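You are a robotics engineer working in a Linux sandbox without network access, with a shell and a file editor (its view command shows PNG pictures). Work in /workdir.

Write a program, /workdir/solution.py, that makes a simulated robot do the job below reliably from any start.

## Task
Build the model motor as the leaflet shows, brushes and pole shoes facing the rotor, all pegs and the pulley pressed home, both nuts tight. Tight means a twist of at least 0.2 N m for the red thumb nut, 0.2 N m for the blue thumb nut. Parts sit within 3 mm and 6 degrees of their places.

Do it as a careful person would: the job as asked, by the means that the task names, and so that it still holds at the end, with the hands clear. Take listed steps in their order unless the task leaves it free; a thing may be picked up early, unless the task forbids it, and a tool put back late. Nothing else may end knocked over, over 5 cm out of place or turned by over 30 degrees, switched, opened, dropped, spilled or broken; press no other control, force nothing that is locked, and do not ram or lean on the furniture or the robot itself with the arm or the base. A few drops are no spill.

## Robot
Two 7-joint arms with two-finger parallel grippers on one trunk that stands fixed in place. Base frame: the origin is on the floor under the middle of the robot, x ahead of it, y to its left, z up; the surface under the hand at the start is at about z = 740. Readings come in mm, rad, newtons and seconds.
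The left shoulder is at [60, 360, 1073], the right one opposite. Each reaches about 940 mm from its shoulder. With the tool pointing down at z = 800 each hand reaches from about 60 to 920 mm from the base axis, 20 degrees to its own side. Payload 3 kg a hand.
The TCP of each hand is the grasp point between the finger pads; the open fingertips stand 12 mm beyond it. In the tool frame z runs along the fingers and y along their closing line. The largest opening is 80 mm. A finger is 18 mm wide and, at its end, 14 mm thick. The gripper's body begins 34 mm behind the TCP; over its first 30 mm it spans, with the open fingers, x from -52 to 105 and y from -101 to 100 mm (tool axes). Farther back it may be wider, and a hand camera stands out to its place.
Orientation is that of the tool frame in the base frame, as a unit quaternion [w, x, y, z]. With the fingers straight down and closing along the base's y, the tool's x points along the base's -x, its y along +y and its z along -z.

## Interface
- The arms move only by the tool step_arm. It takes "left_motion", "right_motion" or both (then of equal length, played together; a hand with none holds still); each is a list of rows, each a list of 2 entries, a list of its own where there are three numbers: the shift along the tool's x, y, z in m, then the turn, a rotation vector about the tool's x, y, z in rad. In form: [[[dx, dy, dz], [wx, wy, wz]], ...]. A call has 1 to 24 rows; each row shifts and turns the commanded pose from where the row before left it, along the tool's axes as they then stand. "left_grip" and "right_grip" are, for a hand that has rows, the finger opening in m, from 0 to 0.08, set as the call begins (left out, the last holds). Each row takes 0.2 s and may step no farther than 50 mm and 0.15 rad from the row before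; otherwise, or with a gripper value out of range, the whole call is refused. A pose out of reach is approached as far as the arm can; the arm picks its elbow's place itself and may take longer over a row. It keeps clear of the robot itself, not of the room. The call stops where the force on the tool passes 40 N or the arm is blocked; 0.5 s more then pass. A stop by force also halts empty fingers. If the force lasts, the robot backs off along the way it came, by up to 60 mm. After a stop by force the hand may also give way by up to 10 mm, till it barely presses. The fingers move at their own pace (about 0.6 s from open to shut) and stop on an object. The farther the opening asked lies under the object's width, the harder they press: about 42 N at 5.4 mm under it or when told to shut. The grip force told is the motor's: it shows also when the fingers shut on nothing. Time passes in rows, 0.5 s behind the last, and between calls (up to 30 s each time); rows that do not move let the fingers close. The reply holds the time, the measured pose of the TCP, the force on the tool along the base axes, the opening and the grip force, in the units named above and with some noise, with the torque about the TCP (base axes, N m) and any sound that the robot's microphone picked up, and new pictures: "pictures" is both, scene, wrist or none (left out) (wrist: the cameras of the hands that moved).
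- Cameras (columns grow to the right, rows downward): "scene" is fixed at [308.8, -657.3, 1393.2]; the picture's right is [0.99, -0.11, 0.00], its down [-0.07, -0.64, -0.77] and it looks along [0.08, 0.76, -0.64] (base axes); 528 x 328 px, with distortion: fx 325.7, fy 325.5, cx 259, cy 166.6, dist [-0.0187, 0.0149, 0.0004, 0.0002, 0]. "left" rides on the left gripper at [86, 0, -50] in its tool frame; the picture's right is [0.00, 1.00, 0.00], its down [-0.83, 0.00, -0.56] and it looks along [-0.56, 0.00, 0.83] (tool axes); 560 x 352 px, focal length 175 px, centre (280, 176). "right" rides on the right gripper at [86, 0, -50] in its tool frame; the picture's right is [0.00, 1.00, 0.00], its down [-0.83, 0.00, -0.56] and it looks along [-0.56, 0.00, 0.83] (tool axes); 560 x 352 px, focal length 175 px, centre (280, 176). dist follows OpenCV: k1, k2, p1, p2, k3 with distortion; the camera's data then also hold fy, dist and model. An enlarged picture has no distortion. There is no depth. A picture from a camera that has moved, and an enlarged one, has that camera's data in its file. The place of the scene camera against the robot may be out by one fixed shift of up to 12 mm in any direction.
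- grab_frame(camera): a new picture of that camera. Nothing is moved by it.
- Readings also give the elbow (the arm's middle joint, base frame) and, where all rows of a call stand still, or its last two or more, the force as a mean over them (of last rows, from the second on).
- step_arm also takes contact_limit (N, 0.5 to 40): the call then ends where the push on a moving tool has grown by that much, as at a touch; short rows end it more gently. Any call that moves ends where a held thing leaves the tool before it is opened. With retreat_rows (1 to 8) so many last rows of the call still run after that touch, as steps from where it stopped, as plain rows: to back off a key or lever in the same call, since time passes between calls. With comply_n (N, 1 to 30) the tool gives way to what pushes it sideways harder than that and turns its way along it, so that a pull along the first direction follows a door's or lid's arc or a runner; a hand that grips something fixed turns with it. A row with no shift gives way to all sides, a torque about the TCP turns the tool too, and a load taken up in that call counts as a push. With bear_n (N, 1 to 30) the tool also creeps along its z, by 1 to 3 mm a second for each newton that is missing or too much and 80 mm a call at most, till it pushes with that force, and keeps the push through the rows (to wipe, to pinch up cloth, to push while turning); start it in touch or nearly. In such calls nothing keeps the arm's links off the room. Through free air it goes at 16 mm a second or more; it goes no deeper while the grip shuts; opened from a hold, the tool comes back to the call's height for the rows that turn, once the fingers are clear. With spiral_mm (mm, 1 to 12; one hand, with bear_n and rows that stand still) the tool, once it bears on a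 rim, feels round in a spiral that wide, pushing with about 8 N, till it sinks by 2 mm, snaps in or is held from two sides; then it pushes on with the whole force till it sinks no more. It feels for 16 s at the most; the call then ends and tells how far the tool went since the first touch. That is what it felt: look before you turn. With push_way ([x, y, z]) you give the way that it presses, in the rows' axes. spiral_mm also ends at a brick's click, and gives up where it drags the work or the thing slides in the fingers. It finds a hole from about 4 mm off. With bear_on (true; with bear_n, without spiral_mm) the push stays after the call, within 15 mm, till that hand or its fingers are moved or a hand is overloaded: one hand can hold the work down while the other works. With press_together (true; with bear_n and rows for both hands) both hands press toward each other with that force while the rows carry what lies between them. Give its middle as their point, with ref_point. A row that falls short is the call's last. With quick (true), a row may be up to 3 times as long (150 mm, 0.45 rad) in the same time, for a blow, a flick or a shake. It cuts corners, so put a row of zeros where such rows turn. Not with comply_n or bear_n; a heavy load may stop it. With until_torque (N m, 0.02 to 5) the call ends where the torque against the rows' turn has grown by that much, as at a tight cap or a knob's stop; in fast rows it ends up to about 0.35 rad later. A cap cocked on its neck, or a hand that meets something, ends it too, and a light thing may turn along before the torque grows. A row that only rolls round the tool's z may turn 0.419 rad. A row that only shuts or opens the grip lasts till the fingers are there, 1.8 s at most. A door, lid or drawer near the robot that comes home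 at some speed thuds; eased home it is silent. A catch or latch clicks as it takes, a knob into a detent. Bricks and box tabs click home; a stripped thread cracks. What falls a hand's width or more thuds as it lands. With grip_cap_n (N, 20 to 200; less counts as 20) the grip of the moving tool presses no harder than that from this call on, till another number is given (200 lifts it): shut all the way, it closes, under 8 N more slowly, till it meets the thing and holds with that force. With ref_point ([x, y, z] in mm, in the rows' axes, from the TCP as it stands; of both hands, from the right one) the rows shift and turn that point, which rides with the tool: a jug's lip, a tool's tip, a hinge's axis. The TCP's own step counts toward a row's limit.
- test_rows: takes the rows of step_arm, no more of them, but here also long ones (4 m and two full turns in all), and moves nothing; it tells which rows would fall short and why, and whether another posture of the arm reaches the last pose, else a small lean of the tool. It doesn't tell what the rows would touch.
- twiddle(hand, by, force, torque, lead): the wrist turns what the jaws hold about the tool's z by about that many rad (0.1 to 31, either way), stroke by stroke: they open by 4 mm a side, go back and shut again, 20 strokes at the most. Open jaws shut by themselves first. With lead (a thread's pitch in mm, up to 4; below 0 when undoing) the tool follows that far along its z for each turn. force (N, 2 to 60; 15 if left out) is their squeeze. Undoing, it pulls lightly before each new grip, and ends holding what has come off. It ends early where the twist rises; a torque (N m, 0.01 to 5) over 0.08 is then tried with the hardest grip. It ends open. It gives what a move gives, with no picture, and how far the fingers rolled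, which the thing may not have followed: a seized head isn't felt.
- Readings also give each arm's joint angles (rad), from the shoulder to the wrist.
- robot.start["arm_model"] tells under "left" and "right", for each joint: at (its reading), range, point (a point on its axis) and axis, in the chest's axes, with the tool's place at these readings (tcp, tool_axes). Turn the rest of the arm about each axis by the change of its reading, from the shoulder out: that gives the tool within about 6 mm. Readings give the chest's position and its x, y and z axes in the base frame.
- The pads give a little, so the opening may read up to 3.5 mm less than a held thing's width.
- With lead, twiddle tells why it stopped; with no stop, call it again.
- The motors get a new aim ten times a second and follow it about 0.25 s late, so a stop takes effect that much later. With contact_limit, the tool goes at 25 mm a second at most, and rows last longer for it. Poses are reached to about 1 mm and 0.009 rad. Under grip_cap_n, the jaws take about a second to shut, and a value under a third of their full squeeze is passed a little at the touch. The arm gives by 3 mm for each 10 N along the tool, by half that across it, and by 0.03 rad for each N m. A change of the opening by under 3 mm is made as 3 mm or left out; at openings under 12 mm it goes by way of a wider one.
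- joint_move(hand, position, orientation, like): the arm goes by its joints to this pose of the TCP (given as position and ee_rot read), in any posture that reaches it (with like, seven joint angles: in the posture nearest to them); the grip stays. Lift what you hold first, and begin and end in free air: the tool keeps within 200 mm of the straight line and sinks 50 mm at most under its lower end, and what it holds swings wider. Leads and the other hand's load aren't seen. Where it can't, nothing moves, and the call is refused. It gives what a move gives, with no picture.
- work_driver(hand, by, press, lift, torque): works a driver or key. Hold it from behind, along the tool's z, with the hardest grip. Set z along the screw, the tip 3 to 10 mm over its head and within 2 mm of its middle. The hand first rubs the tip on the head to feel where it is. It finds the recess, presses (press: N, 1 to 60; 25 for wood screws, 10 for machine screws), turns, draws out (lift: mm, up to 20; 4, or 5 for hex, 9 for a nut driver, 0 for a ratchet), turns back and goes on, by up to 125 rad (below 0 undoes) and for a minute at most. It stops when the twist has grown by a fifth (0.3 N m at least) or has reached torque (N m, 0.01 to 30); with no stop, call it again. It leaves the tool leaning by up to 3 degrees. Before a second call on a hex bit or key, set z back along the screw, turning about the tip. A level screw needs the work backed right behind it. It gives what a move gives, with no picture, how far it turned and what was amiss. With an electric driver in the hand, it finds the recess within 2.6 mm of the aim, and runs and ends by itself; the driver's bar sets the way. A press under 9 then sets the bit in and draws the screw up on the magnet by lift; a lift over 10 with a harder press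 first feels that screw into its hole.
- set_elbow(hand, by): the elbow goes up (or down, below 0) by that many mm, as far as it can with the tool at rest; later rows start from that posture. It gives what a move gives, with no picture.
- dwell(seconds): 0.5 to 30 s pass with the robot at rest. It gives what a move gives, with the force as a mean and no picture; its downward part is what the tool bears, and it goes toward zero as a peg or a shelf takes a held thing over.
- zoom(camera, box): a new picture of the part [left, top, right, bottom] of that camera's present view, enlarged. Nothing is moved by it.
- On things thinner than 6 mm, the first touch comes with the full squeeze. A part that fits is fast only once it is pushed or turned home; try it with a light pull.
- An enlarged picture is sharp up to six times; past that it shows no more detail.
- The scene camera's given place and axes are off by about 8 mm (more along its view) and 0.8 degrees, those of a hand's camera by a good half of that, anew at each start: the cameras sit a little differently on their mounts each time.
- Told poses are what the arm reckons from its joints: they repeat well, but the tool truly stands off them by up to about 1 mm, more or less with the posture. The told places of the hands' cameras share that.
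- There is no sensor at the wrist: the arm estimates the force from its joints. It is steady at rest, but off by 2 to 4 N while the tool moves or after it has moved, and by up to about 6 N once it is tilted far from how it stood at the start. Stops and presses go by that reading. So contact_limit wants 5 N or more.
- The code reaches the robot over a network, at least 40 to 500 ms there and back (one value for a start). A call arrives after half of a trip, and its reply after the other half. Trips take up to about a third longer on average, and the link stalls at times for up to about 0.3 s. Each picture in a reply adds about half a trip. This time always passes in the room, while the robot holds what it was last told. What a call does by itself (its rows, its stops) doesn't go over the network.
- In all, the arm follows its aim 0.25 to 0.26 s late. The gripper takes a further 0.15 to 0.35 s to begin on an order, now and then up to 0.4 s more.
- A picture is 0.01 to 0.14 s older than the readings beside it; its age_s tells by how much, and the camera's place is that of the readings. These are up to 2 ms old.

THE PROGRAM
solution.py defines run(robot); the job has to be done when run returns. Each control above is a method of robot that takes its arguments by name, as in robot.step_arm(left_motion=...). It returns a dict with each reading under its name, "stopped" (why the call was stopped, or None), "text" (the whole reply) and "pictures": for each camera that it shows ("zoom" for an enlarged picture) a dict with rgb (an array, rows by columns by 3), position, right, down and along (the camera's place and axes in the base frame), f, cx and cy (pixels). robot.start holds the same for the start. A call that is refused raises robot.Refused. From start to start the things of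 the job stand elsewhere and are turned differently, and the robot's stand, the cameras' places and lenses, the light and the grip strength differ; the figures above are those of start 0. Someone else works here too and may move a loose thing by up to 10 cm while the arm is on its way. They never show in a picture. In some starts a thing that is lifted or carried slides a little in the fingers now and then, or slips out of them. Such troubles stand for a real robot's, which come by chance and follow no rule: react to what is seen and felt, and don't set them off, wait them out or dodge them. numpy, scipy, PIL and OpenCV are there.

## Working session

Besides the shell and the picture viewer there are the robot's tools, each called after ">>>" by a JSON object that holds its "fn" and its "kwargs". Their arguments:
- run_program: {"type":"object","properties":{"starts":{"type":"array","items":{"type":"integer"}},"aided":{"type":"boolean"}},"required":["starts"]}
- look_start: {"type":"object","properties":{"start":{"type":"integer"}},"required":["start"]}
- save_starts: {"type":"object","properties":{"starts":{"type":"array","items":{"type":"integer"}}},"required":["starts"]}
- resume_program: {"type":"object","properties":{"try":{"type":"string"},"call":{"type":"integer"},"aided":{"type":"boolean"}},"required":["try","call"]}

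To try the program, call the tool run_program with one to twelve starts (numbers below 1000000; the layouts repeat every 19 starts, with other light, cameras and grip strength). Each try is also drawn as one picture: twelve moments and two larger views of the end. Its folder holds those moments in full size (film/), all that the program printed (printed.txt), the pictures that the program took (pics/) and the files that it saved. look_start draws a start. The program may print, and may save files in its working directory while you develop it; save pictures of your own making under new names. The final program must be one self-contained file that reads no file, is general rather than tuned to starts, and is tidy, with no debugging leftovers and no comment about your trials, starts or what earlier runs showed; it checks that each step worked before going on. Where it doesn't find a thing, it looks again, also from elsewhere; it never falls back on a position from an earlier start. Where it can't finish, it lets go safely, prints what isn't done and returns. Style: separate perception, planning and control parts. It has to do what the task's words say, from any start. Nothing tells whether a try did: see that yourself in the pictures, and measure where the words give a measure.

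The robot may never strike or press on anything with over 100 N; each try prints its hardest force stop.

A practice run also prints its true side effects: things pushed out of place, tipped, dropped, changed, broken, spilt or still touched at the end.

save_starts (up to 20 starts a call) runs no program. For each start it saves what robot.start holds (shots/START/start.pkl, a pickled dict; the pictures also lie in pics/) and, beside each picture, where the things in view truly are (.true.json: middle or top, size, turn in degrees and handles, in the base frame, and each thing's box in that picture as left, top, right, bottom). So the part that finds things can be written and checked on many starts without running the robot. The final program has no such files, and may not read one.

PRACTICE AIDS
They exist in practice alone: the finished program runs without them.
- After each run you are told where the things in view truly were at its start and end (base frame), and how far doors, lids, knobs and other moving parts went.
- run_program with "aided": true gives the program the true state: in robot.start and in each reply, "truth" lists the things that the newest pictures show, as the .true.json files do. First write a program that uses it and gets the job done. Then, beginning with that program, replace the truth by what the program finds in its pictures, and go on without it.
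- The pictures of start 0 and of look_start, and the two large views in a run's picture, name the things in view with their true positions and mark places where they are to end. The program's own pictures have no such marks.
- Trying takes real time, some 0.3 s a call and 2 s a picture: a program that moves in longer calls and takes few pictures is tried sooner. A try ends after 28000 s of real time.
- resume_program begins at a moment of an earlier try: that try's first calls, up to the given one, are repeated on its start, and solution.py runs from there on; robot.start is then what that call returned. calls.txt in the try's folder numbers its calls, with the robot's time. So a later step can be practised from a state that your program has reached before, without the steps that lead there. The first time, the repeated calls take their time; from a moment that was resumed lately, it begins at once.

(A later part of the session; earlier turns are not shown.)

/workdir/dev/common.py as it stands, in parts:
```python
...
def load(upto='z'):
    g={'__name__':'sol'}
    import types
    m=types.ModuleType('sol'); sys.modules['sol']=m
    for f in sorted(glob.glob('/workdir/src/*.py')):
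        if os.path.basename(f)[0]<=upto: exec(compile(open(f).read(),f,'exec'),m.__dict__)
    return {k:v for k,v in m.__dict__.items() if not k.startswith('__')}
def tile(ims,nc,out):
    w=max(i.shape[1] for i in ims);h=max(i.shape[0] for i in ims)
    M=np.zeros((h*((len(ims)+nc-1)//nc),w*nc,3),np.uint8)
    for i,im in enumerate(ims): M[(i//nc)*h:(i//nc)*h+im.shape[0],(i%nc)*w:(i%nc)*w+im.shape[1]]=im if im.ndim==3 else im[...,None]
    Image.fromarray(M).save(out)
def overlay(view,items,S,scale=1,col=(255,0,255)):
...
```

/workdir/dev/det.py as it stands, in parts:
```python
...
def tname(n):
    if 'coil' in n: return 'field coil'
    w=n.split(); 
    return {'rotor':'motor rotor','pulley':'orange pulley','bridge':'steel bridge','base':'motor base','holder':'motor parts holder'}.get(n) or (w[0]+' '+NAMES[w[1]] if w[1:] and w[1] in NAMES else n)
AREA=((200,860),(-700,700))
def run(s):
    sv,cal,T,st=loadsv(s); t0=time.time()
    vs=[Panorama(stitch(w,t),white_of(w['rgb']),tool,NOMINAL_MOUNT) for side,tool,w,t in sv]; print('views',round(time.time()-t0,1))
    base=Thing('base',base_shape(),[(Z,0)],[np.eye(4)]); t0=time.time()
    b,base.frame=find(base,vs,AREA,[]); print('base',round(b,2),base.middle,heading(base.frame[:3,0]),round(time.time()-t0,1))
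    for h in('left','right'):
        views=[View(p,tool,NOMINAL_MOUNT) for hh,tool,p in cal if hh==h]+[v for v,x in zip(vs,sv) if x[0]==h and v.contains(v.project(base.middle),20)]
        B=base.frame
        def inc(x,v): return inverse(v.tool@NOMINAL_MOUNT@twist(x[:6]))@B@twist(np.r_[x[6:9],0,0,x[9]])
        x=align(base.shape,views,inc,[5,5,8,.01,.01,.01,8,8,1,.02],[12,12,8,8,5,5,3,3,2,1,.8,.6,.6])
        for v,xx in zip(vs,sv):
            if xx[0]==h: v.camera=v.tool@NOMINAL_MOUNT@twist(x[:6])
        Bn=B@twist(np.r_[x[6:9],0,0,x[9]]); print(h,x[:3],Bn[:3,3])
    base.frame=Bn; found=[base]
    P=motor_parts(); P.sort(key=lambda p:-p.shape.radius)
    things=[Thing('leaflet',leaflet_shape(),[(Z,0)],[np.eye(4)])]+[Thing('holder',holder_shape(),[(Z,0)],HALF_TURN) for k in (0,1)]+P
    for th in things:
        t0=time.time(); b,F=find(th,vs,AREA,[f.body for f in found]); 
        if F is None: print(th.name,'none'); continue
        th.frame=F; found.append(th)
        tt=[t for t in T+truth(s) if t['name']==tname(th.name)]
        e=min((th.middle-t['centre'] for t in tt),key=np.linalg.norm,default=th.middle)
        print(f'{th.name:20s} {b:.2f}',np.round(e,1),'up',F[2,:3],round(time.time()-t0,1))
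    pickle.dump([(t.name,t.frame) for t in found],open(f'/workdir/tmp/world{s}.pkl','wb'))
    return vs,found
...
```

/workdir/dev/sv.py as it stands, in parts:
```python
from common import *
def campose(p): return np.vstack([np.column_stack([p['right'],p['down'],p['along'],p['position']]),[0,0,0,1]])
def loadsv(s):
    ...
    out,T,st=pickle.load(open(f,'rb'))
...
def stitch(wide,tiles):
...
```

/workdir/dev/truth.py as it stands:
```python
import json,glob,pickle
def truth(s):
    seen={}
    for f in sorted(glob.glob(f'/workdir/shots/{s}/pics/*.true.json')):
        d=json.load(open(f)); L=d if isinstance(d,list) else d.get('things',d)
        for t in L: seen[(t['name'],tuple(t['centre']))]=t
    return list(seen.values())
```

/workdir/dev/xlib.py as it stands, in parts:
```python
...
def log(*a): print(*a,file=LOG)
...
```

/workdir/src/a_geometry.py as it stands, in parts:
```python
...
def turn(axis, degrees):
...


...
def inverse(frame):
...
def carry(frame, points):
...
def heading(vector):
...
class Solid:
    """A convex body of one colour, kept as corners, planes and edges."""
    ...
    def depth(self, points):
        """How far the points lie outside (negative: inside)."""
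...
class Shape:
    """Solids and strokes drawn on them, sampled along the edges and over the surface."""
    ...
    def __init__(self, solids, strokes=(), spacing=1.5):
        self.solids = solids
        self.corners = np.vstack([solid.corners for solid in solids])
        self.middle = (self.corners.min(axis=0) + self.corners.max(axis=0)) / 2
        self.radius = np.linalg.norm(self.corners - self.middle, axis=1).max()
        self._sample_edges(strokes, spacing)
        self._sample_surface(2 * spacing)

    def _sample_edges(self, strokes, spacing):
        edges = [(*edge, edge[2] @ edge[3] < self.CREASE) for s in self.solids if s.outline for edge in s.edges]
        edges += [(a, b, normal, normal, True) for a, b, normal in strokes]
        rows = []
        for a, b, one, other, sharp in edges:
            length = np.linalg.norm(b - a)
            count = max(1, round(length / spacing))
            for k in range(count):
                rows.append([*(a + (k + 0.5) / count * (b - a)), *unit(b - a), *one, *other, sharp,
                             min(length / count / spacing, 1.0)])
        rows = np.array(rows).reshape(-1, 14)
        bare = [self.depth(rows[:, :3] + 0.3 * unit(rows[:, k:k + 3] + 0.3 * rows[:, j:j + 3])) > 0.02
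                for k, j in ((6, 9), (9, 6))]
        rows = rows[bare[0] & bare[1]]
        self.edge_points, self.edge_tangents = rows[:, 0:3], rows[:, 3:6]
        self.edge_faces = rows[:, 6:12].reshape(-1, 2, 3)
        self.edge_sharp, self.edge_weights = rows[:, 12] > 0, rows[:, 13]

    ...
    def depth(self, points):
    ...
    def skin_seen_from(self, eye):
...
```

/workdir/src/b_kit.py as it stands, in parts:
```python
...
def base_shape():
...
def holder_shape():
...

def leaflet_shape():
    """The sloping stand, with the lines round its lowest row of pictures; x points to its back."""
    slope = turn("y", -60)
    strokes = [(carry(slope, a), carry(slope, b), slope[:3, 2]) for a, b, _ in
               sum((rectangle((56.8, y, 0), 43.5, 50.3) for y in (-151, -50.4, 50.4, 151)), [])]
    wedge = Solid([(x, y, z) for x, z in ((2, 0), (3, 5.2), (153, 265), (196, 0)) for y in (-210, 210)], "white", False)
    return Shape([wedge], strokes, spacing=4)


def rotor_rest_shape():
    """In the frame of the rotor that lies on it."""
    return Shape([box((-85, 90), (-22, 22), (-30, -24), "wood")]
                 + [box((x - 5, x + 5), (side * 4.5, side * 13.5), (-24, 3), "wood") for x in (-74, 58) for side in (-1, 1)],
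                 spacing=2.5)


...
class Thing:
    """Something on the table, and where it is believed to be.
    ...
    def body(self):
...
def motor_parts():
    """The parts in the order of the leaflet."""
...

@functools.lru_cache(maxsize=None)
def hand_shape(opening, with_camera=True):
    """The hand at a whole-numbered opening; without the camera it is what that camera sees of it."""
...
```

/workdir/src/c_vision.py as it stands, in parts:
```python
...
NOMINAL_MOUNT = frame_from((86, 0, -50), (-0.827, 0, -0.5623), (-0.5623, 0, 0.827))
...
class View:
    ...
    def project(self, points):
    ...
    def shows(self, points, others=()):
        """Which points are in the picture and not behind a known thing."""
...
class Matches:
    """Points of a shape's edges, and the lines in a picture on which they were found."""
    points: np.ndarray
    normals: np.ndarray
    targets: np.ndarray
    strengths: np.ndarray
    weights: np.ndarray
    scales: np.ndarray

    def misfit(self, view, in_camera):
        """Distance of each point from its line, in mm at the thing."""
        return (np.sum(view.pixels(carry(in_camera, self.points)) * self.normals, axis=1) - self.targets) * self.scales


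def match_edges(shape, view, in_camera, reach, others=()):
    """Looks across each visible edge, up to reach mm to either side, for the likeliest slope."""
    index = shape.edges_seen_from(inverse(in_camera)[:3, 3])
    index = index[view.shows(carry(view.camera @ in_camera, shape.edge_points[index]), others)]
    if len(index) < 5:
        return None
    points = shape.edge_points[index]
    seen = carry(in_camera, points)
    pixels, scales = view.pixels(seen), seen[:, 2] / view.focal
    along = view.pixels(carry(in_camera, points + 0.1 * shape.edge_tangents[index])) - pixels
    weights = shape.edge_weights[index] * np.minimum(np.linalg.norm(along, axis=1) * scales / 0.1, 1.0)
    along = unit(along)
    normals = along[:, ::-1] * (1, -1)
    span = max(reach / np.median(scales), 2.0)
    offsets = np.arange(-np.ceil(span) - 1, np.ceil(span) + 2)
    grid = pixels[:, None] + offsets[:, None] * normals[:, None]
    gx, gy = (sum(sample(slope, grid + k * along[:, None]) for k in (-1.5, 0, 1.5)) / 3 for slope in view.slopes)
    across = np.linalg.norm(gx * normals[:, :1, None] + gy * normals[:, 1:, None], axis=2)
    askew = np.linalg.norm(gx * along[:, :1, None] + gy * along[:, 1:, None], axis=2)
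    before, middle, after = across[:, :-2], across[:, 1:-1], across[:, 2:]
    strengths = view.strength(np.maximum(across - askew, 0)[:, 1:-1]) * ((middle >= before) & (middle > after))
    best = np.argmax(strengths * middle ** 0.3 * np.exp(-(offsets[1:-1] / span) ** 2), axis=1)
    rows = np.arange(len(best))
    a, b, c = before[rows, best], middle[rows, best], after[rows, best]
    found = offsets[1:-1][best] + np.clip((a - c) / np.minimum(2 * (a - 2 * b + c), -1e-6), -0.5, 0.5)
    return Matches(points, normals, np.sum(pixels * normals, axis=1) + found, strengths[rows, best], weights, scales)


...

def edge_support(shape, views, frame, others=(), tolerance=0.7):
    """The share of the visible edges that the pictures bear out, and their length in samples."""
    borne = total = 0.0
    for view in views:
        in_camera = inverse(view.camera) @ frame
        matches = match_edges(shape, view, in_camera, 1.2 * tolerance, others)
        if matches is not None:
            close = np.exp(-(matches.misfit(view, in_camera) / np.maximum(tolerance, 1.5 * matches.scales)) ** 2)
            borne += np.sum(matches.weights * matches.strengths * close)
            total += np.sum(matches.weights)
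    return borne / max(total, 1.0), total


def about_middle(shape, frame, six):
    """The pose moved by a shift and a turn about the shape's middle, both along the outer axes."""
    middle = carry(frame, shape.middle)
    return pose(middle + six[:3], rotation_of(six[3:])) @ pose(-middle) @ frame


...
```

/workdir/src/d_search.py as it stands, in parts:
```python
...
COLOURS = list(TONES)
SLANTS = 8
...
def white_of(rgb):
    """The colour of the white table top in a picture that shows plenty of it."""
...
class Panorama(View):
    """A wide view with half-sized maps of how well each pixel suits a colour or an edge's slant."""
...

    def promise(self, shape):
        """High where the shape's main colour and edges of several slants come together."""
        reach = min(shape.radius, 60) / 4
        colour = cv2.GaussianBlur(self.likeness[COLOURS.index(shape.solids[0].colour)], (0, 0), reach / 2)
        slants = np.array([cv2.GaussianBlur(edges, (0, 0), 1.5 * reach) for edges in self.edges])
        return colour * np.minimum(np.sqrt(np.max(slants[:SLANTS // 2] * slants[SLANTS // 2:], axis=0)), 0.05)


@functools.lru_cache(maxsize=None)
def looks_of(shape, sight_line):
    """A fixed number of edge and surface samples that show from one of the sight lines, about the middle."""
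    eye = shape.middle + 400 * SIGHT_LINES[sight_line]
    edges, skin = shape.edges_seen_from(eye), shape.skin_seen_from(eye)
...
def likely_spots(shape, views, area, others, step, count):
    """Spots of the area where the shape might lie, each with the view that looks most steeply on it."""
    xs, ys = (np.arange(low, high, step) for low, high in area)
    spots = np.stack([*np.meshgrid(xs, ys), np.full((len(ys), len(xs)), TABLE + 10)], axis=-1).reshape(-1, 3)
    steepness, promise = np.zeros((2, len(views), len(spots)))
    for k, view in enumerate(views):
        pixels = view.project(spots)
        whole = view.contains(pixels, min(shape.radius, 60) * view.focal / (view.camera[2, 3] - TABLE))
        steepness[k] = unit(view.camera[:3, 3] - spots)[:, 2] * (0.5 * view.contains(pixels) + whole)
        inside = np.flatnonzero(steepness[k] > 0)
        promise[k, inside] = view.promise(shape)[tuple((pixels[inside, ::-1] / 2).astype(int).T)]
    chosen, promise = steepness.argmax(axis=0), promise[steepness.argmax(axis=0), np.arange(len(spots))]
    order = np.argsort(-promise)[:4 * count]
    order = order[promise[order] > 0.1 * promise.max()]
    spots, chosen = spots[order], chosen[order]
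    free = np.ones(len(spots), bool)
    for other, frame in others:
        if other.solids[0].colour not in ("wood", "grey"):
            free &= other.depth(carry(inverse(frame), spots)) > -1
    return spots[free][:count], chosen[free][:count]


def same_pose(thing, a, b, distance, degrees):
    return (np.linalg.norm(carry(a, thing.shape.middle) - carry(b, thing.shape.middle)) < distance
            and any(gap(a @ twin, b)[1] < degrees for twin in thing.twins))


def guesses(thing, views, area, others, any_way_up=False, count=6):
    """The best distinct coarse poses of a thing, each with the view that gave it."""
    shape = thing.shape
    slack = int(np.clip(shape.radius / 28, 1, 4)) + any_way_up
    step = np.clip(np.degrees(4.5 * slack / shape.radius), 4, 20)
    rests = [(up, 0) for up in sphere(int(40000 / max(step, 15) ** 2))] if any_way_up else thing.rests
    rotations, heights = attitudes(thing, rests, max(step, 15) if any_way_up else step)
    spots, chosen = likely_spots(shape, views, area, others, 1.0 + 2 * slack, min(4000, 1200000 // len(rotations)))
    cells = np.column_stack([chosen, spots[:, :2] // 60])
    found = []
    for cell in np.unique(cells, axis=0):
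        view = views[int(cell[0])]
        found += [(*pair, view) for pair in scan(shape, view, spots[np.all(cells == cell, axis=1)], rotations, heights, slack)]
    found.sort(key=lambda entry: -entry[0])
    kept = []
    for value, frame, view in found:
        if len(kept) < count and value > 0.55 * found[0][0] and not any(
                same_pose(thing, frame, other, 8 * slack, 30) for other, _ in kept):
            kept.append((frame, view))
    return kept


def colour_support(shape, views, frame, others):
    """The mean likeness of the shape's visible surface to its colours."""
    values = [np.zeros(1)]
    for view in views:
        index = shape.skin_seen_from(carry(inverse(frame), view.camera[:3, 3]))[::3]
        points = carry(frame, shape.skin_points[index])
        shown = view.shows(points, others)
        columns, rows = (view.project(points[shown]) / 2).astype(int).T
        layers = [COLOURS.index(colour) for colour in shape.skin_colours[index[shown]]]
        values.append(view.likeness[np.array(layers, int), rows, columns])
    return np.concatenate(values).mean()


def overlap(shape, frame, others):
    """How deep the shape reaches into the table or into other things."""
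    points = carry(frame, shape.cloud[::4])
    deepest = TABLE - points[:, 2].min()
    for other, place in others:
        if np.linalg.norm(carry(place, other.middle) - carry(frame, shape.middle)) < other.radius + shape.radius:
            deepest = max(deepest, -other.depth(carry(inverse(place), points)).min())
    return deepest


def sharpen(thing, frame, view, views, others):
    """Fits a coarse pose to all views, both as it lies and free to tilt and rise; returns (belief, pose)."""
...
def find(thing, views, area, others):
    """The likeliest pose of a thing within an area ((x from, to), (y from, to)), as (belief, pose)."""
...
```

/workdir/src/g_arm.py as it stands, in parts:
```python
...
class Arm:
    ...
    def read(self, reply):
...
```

View /workdir/tmp/a.png

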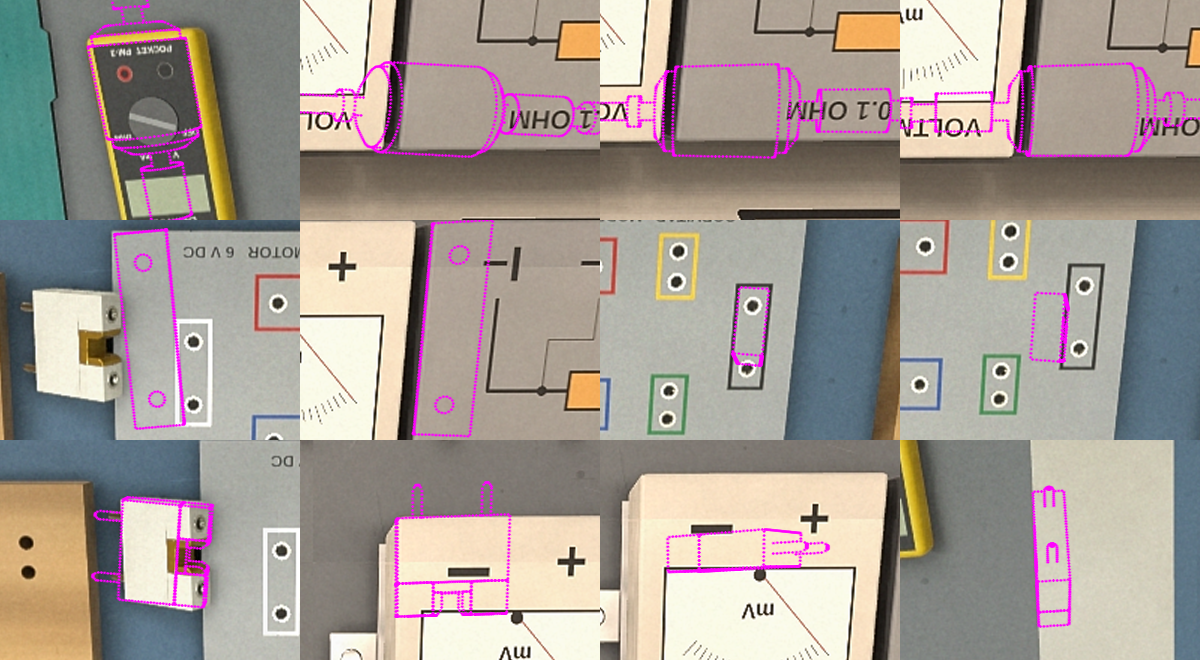

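```bash
cd /workdir && python3 - <<'E'
s=open('src/b_kit.py').read()
a=s.index('def leaflet_shape'); b=s.index('def rotor_rest_shape')
s=s[:a]+'''def leaflet_foot_shape():
    """The lowest row of the leaflet's pictures on its sloping stand; x points to the stand's back."""
    slope = turn("y", -60)
    lines = [((s, -201), (s, 201)) for s in (13.3, 100.4)] + [((6, -210), (6, 210))]
    lines += [((13.3, y), (100.4, y)) for y in (-210, -201, -101, 0, 101, 201, 210)]
    strokes = [(carry(slope, (*a, 0)), carry(slope, (*b, 0)), slope[:3, 2]) for a, b in lines]
    strip = [(x, y, z) for x, z in ((3, 5.2), (52, 90), (52, 5.2)) for y in (-210, 210)]
    return Shape([Solid(strip, "white", outline=False)], strokes, spacing=4)


def leaflet_shape():
    return Shape([Solid([(x, y, z) for x, z in ((0, 0), (153, 265), (196, 0)) for y in (-210, 210)], "white")], spacing=4)


'''+s[b:]
open('src/b_kit.py','w').write(s)

s=open('src/a_geometry.py').read()
s=s.replace('''        edges = [(*edge, edge[2] @ edge[3] < self.CREASE) for s in self.solids if s.outline for edge in s.edges]
        edges += [(a, b, normal, normal, True) for a, b, normal in strokes]
        rows = []
        for a, b, one, other, sharp in edges:''','''        edges = [(*edge, edge[2] @ edge[3] < self.CREASE, 1 + self.colours.index(solid.colour))
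                 for solid in self.solids if solid.outline for edge in solid.edges]
        edges += [(a, b, normal, normal, True, 0) for a, b, normal in strokes]
        rows = []
        for a, b, one, other, sharp, group in edges:''')
s=s.replace('''min(length / count / spacing, 1.0)])
        rows = np.array(rows).reshape(-1, 14)''','''min(length / count / spacing, 1.0), group])
        rows = np.array(rows)''')
s=s.replace('''self.edge_sharp, self.edge_weights = rows[:, 12] > 0, rows[:, 13]''','''self.edge_sharp, self.edge_weights, self.edge_groups = rows[:, 12] > 0, rows[:, 13], rows[:, 14].astype(int)''')
s=s.replace('''        self.solids = solids
''','''        self.solids = solids
        self.colours = list(dict.fromkeys(solid.colour for solid in solids))
''')
open('src/a_geometry.py','w').write(s)

s=open('src/c_vision.py').read()
s=s.replace('''    scales: np.ndarray
''','''    scales: np.ndarray
    groups: np.ndarray
''')
s=s.replace('''    return Matches(points, normals, np.sum(pixels * normals, axis=1) + found, strengths[rows, best], weights, scales)''','''    return Matches(points, normals, np.sum(pixels * normals, axis=1) + found, strengths[rows, best], weights, scales,
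                   shape.edge_groups[index])''')
a=s.index('def edge_support'); b=s.index('def about_middle')
s=s[:a]+'''def strict_mean(values, weights, groups):
    """A mean in which a small group that fails counts for more than its size."""
    sizes = np.bincount(groups, weights)
    means = np.bincount(groups, weights * values) / np.maximum(sizes, 1e-9)
    return np.exp(np.sqrt(sizes) @ np.log(means + 0.1) / max(np.sqrt(sizes).sum(), 1e-9)) - 0.1


def edge_support(shape, views, frame, others=(), tolerance=0.7):
    """How well the pictures bear out the visible edges (0 to 1), and their length in samples."""
    borne, weights, groups = [np.zeros(1)], [np.full(1, 1e-3)], [np.zeros(1, int)]
    for view in views:
        in_camera = inverse(view.camera) @ frame
        matches = match_edges(shape, view, in_camera, 1.2 * tolerance, others)
        if matches is not None:
            close = np.exp(-(matches.misfit(view, in_camera) / np.maximum(tolerance, 1.5 * matches.scales)) ** 2)
            borne.append(matches.strengths * close)
            weights.append(matches.weights)
            groups.append(2 * matches.groups + (np.abs(matches.normals[:, 0]) > 0.707))
    weights = np.concatenate(weights)
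    return strict_mean(np.concatenate(borne), weights, np.concatenate(groups)), weights.sum()


'''+s[b:]
open('src/c_vision.py','w').write(s)

s=open('src/d_search.py').read()
a=s.index('    def promise'); b=s.index('@functools.lru_cache(maxsize=None)\ndef looks_of')
s=s[:a]+'''    def promise(self, shape):
        """High where the shape's colours and edges of several slants come together."""
        reach = min(shape.radius, 60) / 4
        promise = cv2.GaussianBlur(self.likeness[COLOURS.index(shape.colours[0])], (0, 0), reach / 2)
        for colour in {"brass", "copper"}.intersection(shape.colours):
            patches = cv2.blur(self.likeness[COLOURS.index(colour)], (3, 3))
            promise *= 0.1 + np.minimum(cv2.dilate(patches, np.ones((int(6 * reach),) * 2)), 0.6)
        slants = np.array([cv2.GaussianBlur(edges, (0, 0), 1.5 * reach) for edges in self.edges])
        return promise * np.minimum(np.sqrt(np.max(slants[:SLANTS // 2] * slants[SLANTS // 2:], axis=0)), 0.025)


'''+s[b:]
a=s.index('    order = np.argsort(-promise)'); b=s.index('def same_pose')
s=s[:a]+'''    order = np.argsort(-promise)
    order = order[promise[order] > 0.1 * promise.max()]
    for other, frame in others:
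        near = np.linalg.norm(spots[order] - carry(frame, other.middle), axis=1) < other.radius + 10
        near[near] = other.depth(carry(inverse(frame), spots[order[near]] - (0, 0, 3))) < -1
        order = order[~near]
    return spots[order[:count]], chosen[order[:count]]


'''+s[b:]
s=s.replace('''    spots, chosen = likely_spots(shape, views, area, others, 1.0 + 2 * slack, min(4000, 1200000 // len(rotations)))''','''    taken = [body for body in others if not (any_way_up and body[0].colours[0] in ("wood", "grey"))]
    spots, chosen = likely_spots(shape, views, area, taken, 1.0 + 2 * slack, min(10000, 1500000 // len(rotations)))''')
a=s.index('def colour_support'); b=s.index('def overlap')
s=s[:a]+'''def colour_support(shape, views, frame, others):
    """How well the shape's visible surface has its colours (0 to 1)."""
    values, groups = [np.zeros(1)], [np.array([COLOURS.index(shape.colours[0])])]
    for view in views:
        index = shape.skin_seen_from(carry(inverse(frame), view.camera[:3, 3]))[::2]
        points = carry(frame, shape.skin_points[index])
        shown = view.shows(points, others)
        columns, rows = (view.project(points[shown]) / 2 + 0.5).astype(int).T
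        groups.append(np.array([COLOURS.index(colour) for colour in shape.skin_colours[index[shown]]], int))
        values.append(view.likeness[groups[-1], rows, columns])
    values = np.concatenate(values)
    return strict_mean(values, np.ones(len(values)), np.concatenate(groups))


'''+s[b:]
open('src/d_search.py','w').write(s)
s=open('dev/det.py').read()
s=s.replace("Thing('leaflet',leaflet_shape(),[(Z,0)]","Thing('leaflet',leaflet_foot_shape(),[(Z,5.2)]")
s=s.replace("b,F=find(th,vs,AREA,[f.body for f in found]); ","c=base.middle; A=((c[0]+100,c[0]+420),(c[1]-250,c[1]+250)) if th.name=='leaflet' else ((c[0]-260,c[0]+250),(c[1]-490,c[1]+490)); b,F=find(th,vs,A,[f.body for f in found]); ")
s=s.replace("th.frame=F; found.append(th)","th.frame=F; found.append(th)\n        if th.name=='leaflet': th.shape=leaflet_shape(); print(heading(F[:3,0]),[(t['centre'],t['yaw']) for t in T if t['name']=='motor leaflet'])")
s=s.replace("print(f'{th.name:20s} {b:.2f}',np.round(e,1),'up',F[2,:3],round(time.time()-t0,1))","bad=np.linalg.norm(e)>2.5 or b<.6; print(f'{th.name} {b:.2f}',*((np.round(e,1),'up',F[2,:3]) if bad else ()),f'({time.time()-t0:.0f}s)',end='\\n' if bad else '; ')")
open('dev/det.py','w').write(s)
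E
cd dev; (python3 det.py 14 1 0 > ../tmp/o1 2>&1 & python3 det.py 4 13 > ../tmp/o2 2>&1; wait); cat ../tmp/o1 ../tmp/o2
```

```text
views 1.6
base 0.45 [ 502.02 -102.88  750.85] -90.17199631256257 1.5
left [-1.05  0.95  1.65] [ 499.97 -100.06  761.87]
right [ 3.19 -3.03 -5.3 ] [499.72 -99.7  762.15]
6.103136740507576 [([808.0, -88.0, 873.0], -84.0)]
leaflet 0.74 [805.8 -89.3 872.6] up [0. 0. 1.] (1s)
holder 0.91 (1s); holder 0.90 [  -0.2 -409.8    0. ] up [-0. -0.  1.] (1s)
rotor 0.48 [1.5 0.4 0. ] up [-0. -0.  1.] (4s)
red pole shoe 0.77 (1s); blue pole shoe 0.66 (2s); bridge 0.85 (2s); black post 0.70 (1s); white post 0.33 [-0.9 -4.3 13.7] up [-0.23  0.06 -0.97] (7s)
yellow brush holder 0.72 (1s); green brush holder 0.72 (1s); black cap 0.75 (1s); white cap 0.85 (1s); first coil 0.82 (0s); second coil 0.14 [-73.3 151.1   6.3] up [0.22 0.29 0.93] (2s)
pulley 0.68 (1s); red nut 0.92 (0s); blue nut 0.87 (0s); views 1.5
base 0.45 [495.77  45.74 751.02] -90.4324575136321 1.3
left [1.47 4.67 5.98] [499.05  50.08 762.11]
right [-1.76  5.67  4.6 ] [499.89  50.18 762.  ]
-5.677719743981636 [([821.0, 79.0, 873.0], -97.0)]
leaflet 0.57 [820.3  79.1 872.5] up [0. 0. 1.] (1s)
holder 0.88 [ -0.8 409.7   0.1] up [0. 0. 1.] (1s)
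holder 0.86 (1s); rotor 0.36 [-0.6  0.   7.3] up [-0.15  0.25  0.96] (5s)
red pole shoe 0.73 (1s); blue pole shoe 0.67 (2s); bridge 0.34 [  33.5 -237.6   65.6] up [-0.    0.99  0.15] (5s)
black post 0.65 (1s); white post 0.58 [-0.1  0.4  0.1] up [ 1. -0.  0.] (5s)
yellow brush holder 0.71 (1s); green brush holder 0.75 (1s); black cap 0.65 (1s); white cap 0.65 (1s); first coil 0.85 (1s); second coil 0.78 (0s); pulley 0.69 (1s); red nut 0.92 (0s); blue nut 0.74 (0s); views 1.5
base 0.31 [504.23  48.53 751.02] -90.07111490103289 1.4
left [  0.24   3.15 -11.37] [498.92  47.9  761.81]
right [-0.76  3.44  4.17] [494.61  50.79 762.04]
0.47108322059283647 [([825.0, 43.0, 873.0], -90.0)]
leaflet 0.54 [822.2  40.  872.5] up [0. 0. 1.] (1s)
holder 0.65 [ -1.4 408.6  -0.1] up [-0.  0.  1.] (1s)
holder 0.25 [-9.9  2.3  0. ] up [-0.  0.  1.] (1s)
rotor 0.28 [-5.3  0.7 10.5] up [ 0.05 -0.02  1.  ] (5s)
red pole shoe 0.40 [-6.4  5.3  4.2] up [ 0.03  1.   -0.04] (4s)
blue pole shoe 0.33 [-0.8  0.2  4.3] up [-0.08 -0.98  0.2 ] (6s)
bridge 0.60 [-0.5 -2.6 -3.1] up [0.02 0.   1.  ] (1s)
black post 0.61 [-1.5 -2.4 -0.1] up [ 1.  0. -0.] (1s)
white post 0.51 [-4.6  4.9  9. ] up [ 1.    0.04 -0.03] (4s)
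yellow brush holder 0.70 [-2.  -1.9 -0.2] up [ 1. -0.  0.] (1s)
green brush holder 0.47 [-6.4  4.3  9.1] up [-1.   -0.03  0.02] (2s)
black cap 0.47 [-0.8 -2.5 -0.3] up [ 1. -0. -0.] (3s)
white cap 0.44 [-4.8  5.3 -0.3] up [ 1. -0.  0.] (4s)
first coil 0.32 [-6.5  5.   0.5] up [-0. -0.  1.] (1s)
second coil 0.32 [-1.4 -2.  -1.8] up [0.01 0.   1.  ] (2s)
pulley 0.42 [-5.8  5.2  4.9] up [-0.    0.04  1.  ] (2s)
red nut 0.49 [-1.2 -2.5 -2.7] up [-0.02 -0.03  1.  ] (1s)
blue nut 0.46 [-4.9  6.4  2.5] up [ 0.09 -0.02  1.  ] (2s)
views 1.7
base 0.58 [ 450.36 -155.97  750.59] -89.84912358343881 1.5
left [-2.19 -0.78 -0.45] [ 452.42 -150.4   761.59]
right [-0.25  0.28 -1.92] [ 450.22 -154.    761.62]
0.15314324402279972 [([755.0, -16.0, 873.0], -90.0)]
leaflet 0.65 [754.8 -19.7 872.4] up [-0.  0.  1.] (1s)
holder 0.96 [   1.1 -413.9   -0.2] up [-0.  0.  1.] (1s)
holder 0.61 (1s); rotor 0.43 [ 0.6 -4.8  0. ] up [-0.  0.  1.] (4s)
red pole shoe 0.78 [ 2.5 -0.3 -0.2] up [ 0.  1. -0.] (1s)
blue pole shoe 0.51 [ 0.  -4.4 -1.1] up [-0.01 -1.    0.04] (7s)
bridge 0.35 [-108.7 -112.7   54.2] up [-0.73 -0.69 -0.02] (5s)
black post 0.57 [ 2.2 -1.5 -2. ] up [ 1. -0.  0.] (5s)
white post 0.62 [ 0.9 -3.8 -0.1] up [ 1. -0. -0.] (2s)
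yellow brush holder 0.55 [-0.2 -3.9 -0.3] up [1. 0. 0.] (4s)
green brush holder 0.77 [ 1.  -4.3 -0.2] up [-1.  0.  0.] (1s)
black cap 0.56 [ 1.7  0.  -0.3] up [1. 0. 0.] (5s)
white cap 0.82 [ 0.6 -4.6 -0.3] up [1. 0. 0.] (1s)
first coil 0.83 [ 0.9 -4.5  0.5] up [-0. -0.  1.] (0s)
second coil 0.54 [ 2.3 -0.3  0.5] up [ 0. -0.  1.] (1s)
pulley 0.83 [ 1.5 -4.6  0. ] up [-0. -0.  1.] (1s)
red nut 0.59 [-0.9 -4.2 -3.6] up [-0.04 -0.03  1.  ] (1s)
blue nut 0.82 [ 0.9 -3.6 -1. ] up [0.02 0.02 1.  ] (0s)
views 1.2
base 0.57 [445.06 -51.67 751.05] -89.72528146343099 1.3
left [ 0.18 -1.68  1.39] [448.97 -52.1  762.08]
right [0.35 0.23 0.07] [443.81 -52.38 762.02]
-10.475238983558166 [([766.0, -92.0, 873.0], -101.0)]
leaflet 0.63 [763.8 -93.7 872.4] up [-0.  0.  1.] (1s)
holder 0.84 [-0.7 -2.7 -0.1] up [ 0. -0.  1.] (1s)
holder 0.72 [  28.  -426.8   -0. ] up [-0.  0.  1.] (1s)
rotor 0.44 [-2.4 -2.6  0. ] up [-0.  0.  1.] (5s)
red pole shoe 0.55 [-0.7 -2.6 -0.1] up [0.03 0.92 0.4 ] (6s)
blue pole shoe 0.54 [-5.6 -2.7  0.5] up [-0.   -0.99  0.14] (7s)
bridge 0.89 [-1.4 -2.3 -0. ] up [ 0. -0.  1.] (1s)
black post 0.72 (1s); white post 0.47 [-5.  -2.7 -0. ] up [ 1. -0. -0.] (6s)
yellow brush holder 0.55 [-1.2 -2.5 -0.3] up [1. 0. 0.] (5s)
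green brush holder 0.45 [-5.6 -2.8 -0.3] up [-1.  0.  0.] (4s)
black cap 0.69 [-0.2 -2.7 -0.3] up [1. 0. 0.] (1s)
white cap 0.66 [-5.2 -4.8 -0.3] up [ 1. -0. -0.] (1s)
first coil 0.50 [-5.9 -2.   0.5] up [-0. -0.  1.] (2s)
second coil 0.47 [-0.5 -2.5  0.5] up [-0. -0.  1.] (1s)
pulley 0.61 [-4.1 -3.6  1.5] up [ 0.01 -0.01  1.  ] (1s)
red nut 0.68 [-1.4 -2.8  0. ] up [-0.  0.  1.] (0s)
blue nut 0.80 [-5.6 -3.6  0. ] up [0. 0. 1.] (0s)
```

```bash
cd /workdir/dev; sed -i "s#    pickle.dump(\[(t.name,t.frame) for t in found\]#    pickle.dump([v.camera for v in vs],open(f'/workdir/tmp/cams{s}.pkl','wb')); print()\n    pickle.dump([(t.name,t.frame) for t in found]#" det.py; (python3 det.py 14 > ../tmp/o1 2>&1 & python3 det.py 1 > ../tmp/o2 2>&1; wait); cat > dbg.py <<'E'
from det import *
ims=[]
for arg in sys.argv[1:]:
    s,n=arg.split(':'); s=int(s)
    sv,cal,T,st=loadsv(s)
    vs=[Panorama(stitch(w,t),white_of(w['rgb']),tool,NOMINAL_MOUNT) for side,tool,w,t in sv]
    for v,c in zip(vs,pickle.load(open(f'/workdir/tmp/cams{s}.pkl','rb'))): v.camera=c
    W=pickle.load(open(f'/workdir/tmp/world{s}.pkl','rb')); P={p.name:p for p in motor_parts()}
    sh={'base':base_shape(),'leaflet':leaflet_shape(),'holder':holder_shape(),**{k:p.shape for k,p in P.items()}}
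    k=[a for a,b in W].index(n); others=[(sh[a],b) for a,b in W[:k]]
    c=W[0][1][:3,3]; A=((c[0]-260,c[0]+250),(c[1]-490,c[1]+490))
    th=P[n]; c=min((t['centre'] for t in T if t['name']==tname(n)),key=lambda c:-min(np.linalg.norm(carry(b,a.middle)-c) for a,b in others))
    sp,ch=likely_spots(th.shape,vs,A,others,3,10000); d=np.linalg.norm((sp-c)[:,:2],axis=1); print(n,len(sp),'nearest',d.min(),np.flatnonzero(d<8)[:3])
    for aw in (False,True):
        for k,(F,v) in enumerate(guesses(th,vs,A,others,aw)):
            b,F2=sharpen(th,F,v,vs,others)
            if k<3: print(aw,np.round(carry(F,th.shape.middle)-c),np.round(carry(F2,th.shape.middle)-c),F2[2,:3],round(b,2),np.array(edge_support(th.shape,[v],F2,others,1.2)),round(colour_support(th.shape,[v],F2,others),2))
            if k<2:
                u,q=(v.project(carry(F2,th.shape.middle))*1.5).astype(int); im=np.pad(overlay(v,[(th.shape,F2)],S,1.5),((90,90),(130,130),(0,0))); ims.append(im[q:q+180,u:u+260])
tile(ims,4,'/workdir/tmp/a.png')
E
python3 dbg.py 1:bridge "14:second coil" "14:white post" 1:rotor
```

```text
bridge 10000 nearest 11.139568180448046 []
False [-20. 147.   0.] [-23. 147.   0.] [ 0. -0.  1.] 0.24 [  0.25 253.83] 0.91
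False [ 44. 147.   0.] [ 44. 147.   0.] [ 0. -0.  1.] 0.2 [  0.2  268.12] 0.93
False [ 56. 147.   0.] [ 56. 147.   0.] [ 0. -0.  1.] 0.2 [  0.19 267.49] 0.93
True [  38. -240.   43.] [  33. -238.   66.] [-0.    0.99  0.15] 0.34 [  0.72 119.  ] 0.84
True [  43. -241.   43.] [  43. -240.   43.] [0.45 0.89 0.1 ] 0.04 [ 0.59 70.24] 0.9
True [  47. -386.   43.] [  45. -392.   58.] [-0.27  0.9   0.35] 0.12 [ 0.69 88.87] 0.86
second coil 2759 nearest 7.395221479553642 [2502 2578 2670]
False [-369. -174.    0.] [-370. -174.    0.] [0. 0. 1.] 0.08 [  0.17 205.61] 0.27
False [-369. -210.    0.] [-370. -210.    1.] [-0.  0.  1.] 0.08 [  0.18 202.43] 0.24
False [-369.  513.    0.] [-369.  513.    0.] [-0.  0.  1.] 0.1 [  0.22 206.6 ] 0.25
True [-261.   33.    6.] [-260.   33.    6.] [-0.9  -0.43  0.07] 0.04 [ 0.16 13.78] 0.0
True [-261.   57.    6.] [-261.   57.    6.] [-0.9  -0.43  0.07] 0.04 [ 0.16 11.03] 0.0
True [-363.  517.    6.] [-363.  518.    6.] [0.22 0.29 0.93] 0.14 [  0.27 184.59] 0.71
white post 10000 nearest 0.4127294830325313 [ 2 11 16]
False [ 3. -0. -9.] [ 2. -2. -9.] [ 1. -0.  0.] 0.25 [  0.27 289.68] 0.65
False [ 3. -9. -9.] [-1. -6.  6.] [ 1.    0.01 -0.02] 0.33 [  0.34 377.85] 0.45
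False [ 0. -0. -9.] [ 1.  0. -2.] [ 0.91  0.   -0.41] 0.28 [  0.34 355.41] 0.44
True [10. 63. 14.] [11. 62. 14.] [ 0.02  0.11 -0.99] 0.04 [  0.77 101.32] 0.77
True [23. 63. 20.] [23. 61. 20.] [ 0.05  0.79 -0.61] 0.04 [  0.39 213.12] 0.85
True [239. -40.  18.] [241. -41.  18.] [-0.14  0.32 -0.94] 0.09 [  0.24 299.86] 0.57
rotor 10000 nearest 0.20707778545163857 [4438 4455 4518]
False [-2. -3.  0.] [-3. -1.  0.] [-0. -0.  1.] 0.32 [  0.35 456.53] 0.38
False [ -2. -23.   0.] [  0. -21.  -0.] [0. 0. 1.] 0.24 [  0.32 467.09] 0.29
False [-16.  36.   0.] [-16.  37.  -0.] [ 0. -0.  1.] 0.16 [  0.18 460.01] 0.31
True [-5. -5. -6.] [-1.  0.  7.] [-0.15  0.25  0.96] 0.35 [  0.34 446.07] 0.45
True [ -5. -22.  -6.] [ -3. -21.   2.] [-0.06  0.19  0.98] 0.19 [  0.29 461.25] 0.3
True [ 2. -7. 18.] [ 2. -9. 18.] [ 0.52 -0.11  0.85] 0.2 [  0.27 361.43] 0.33
```

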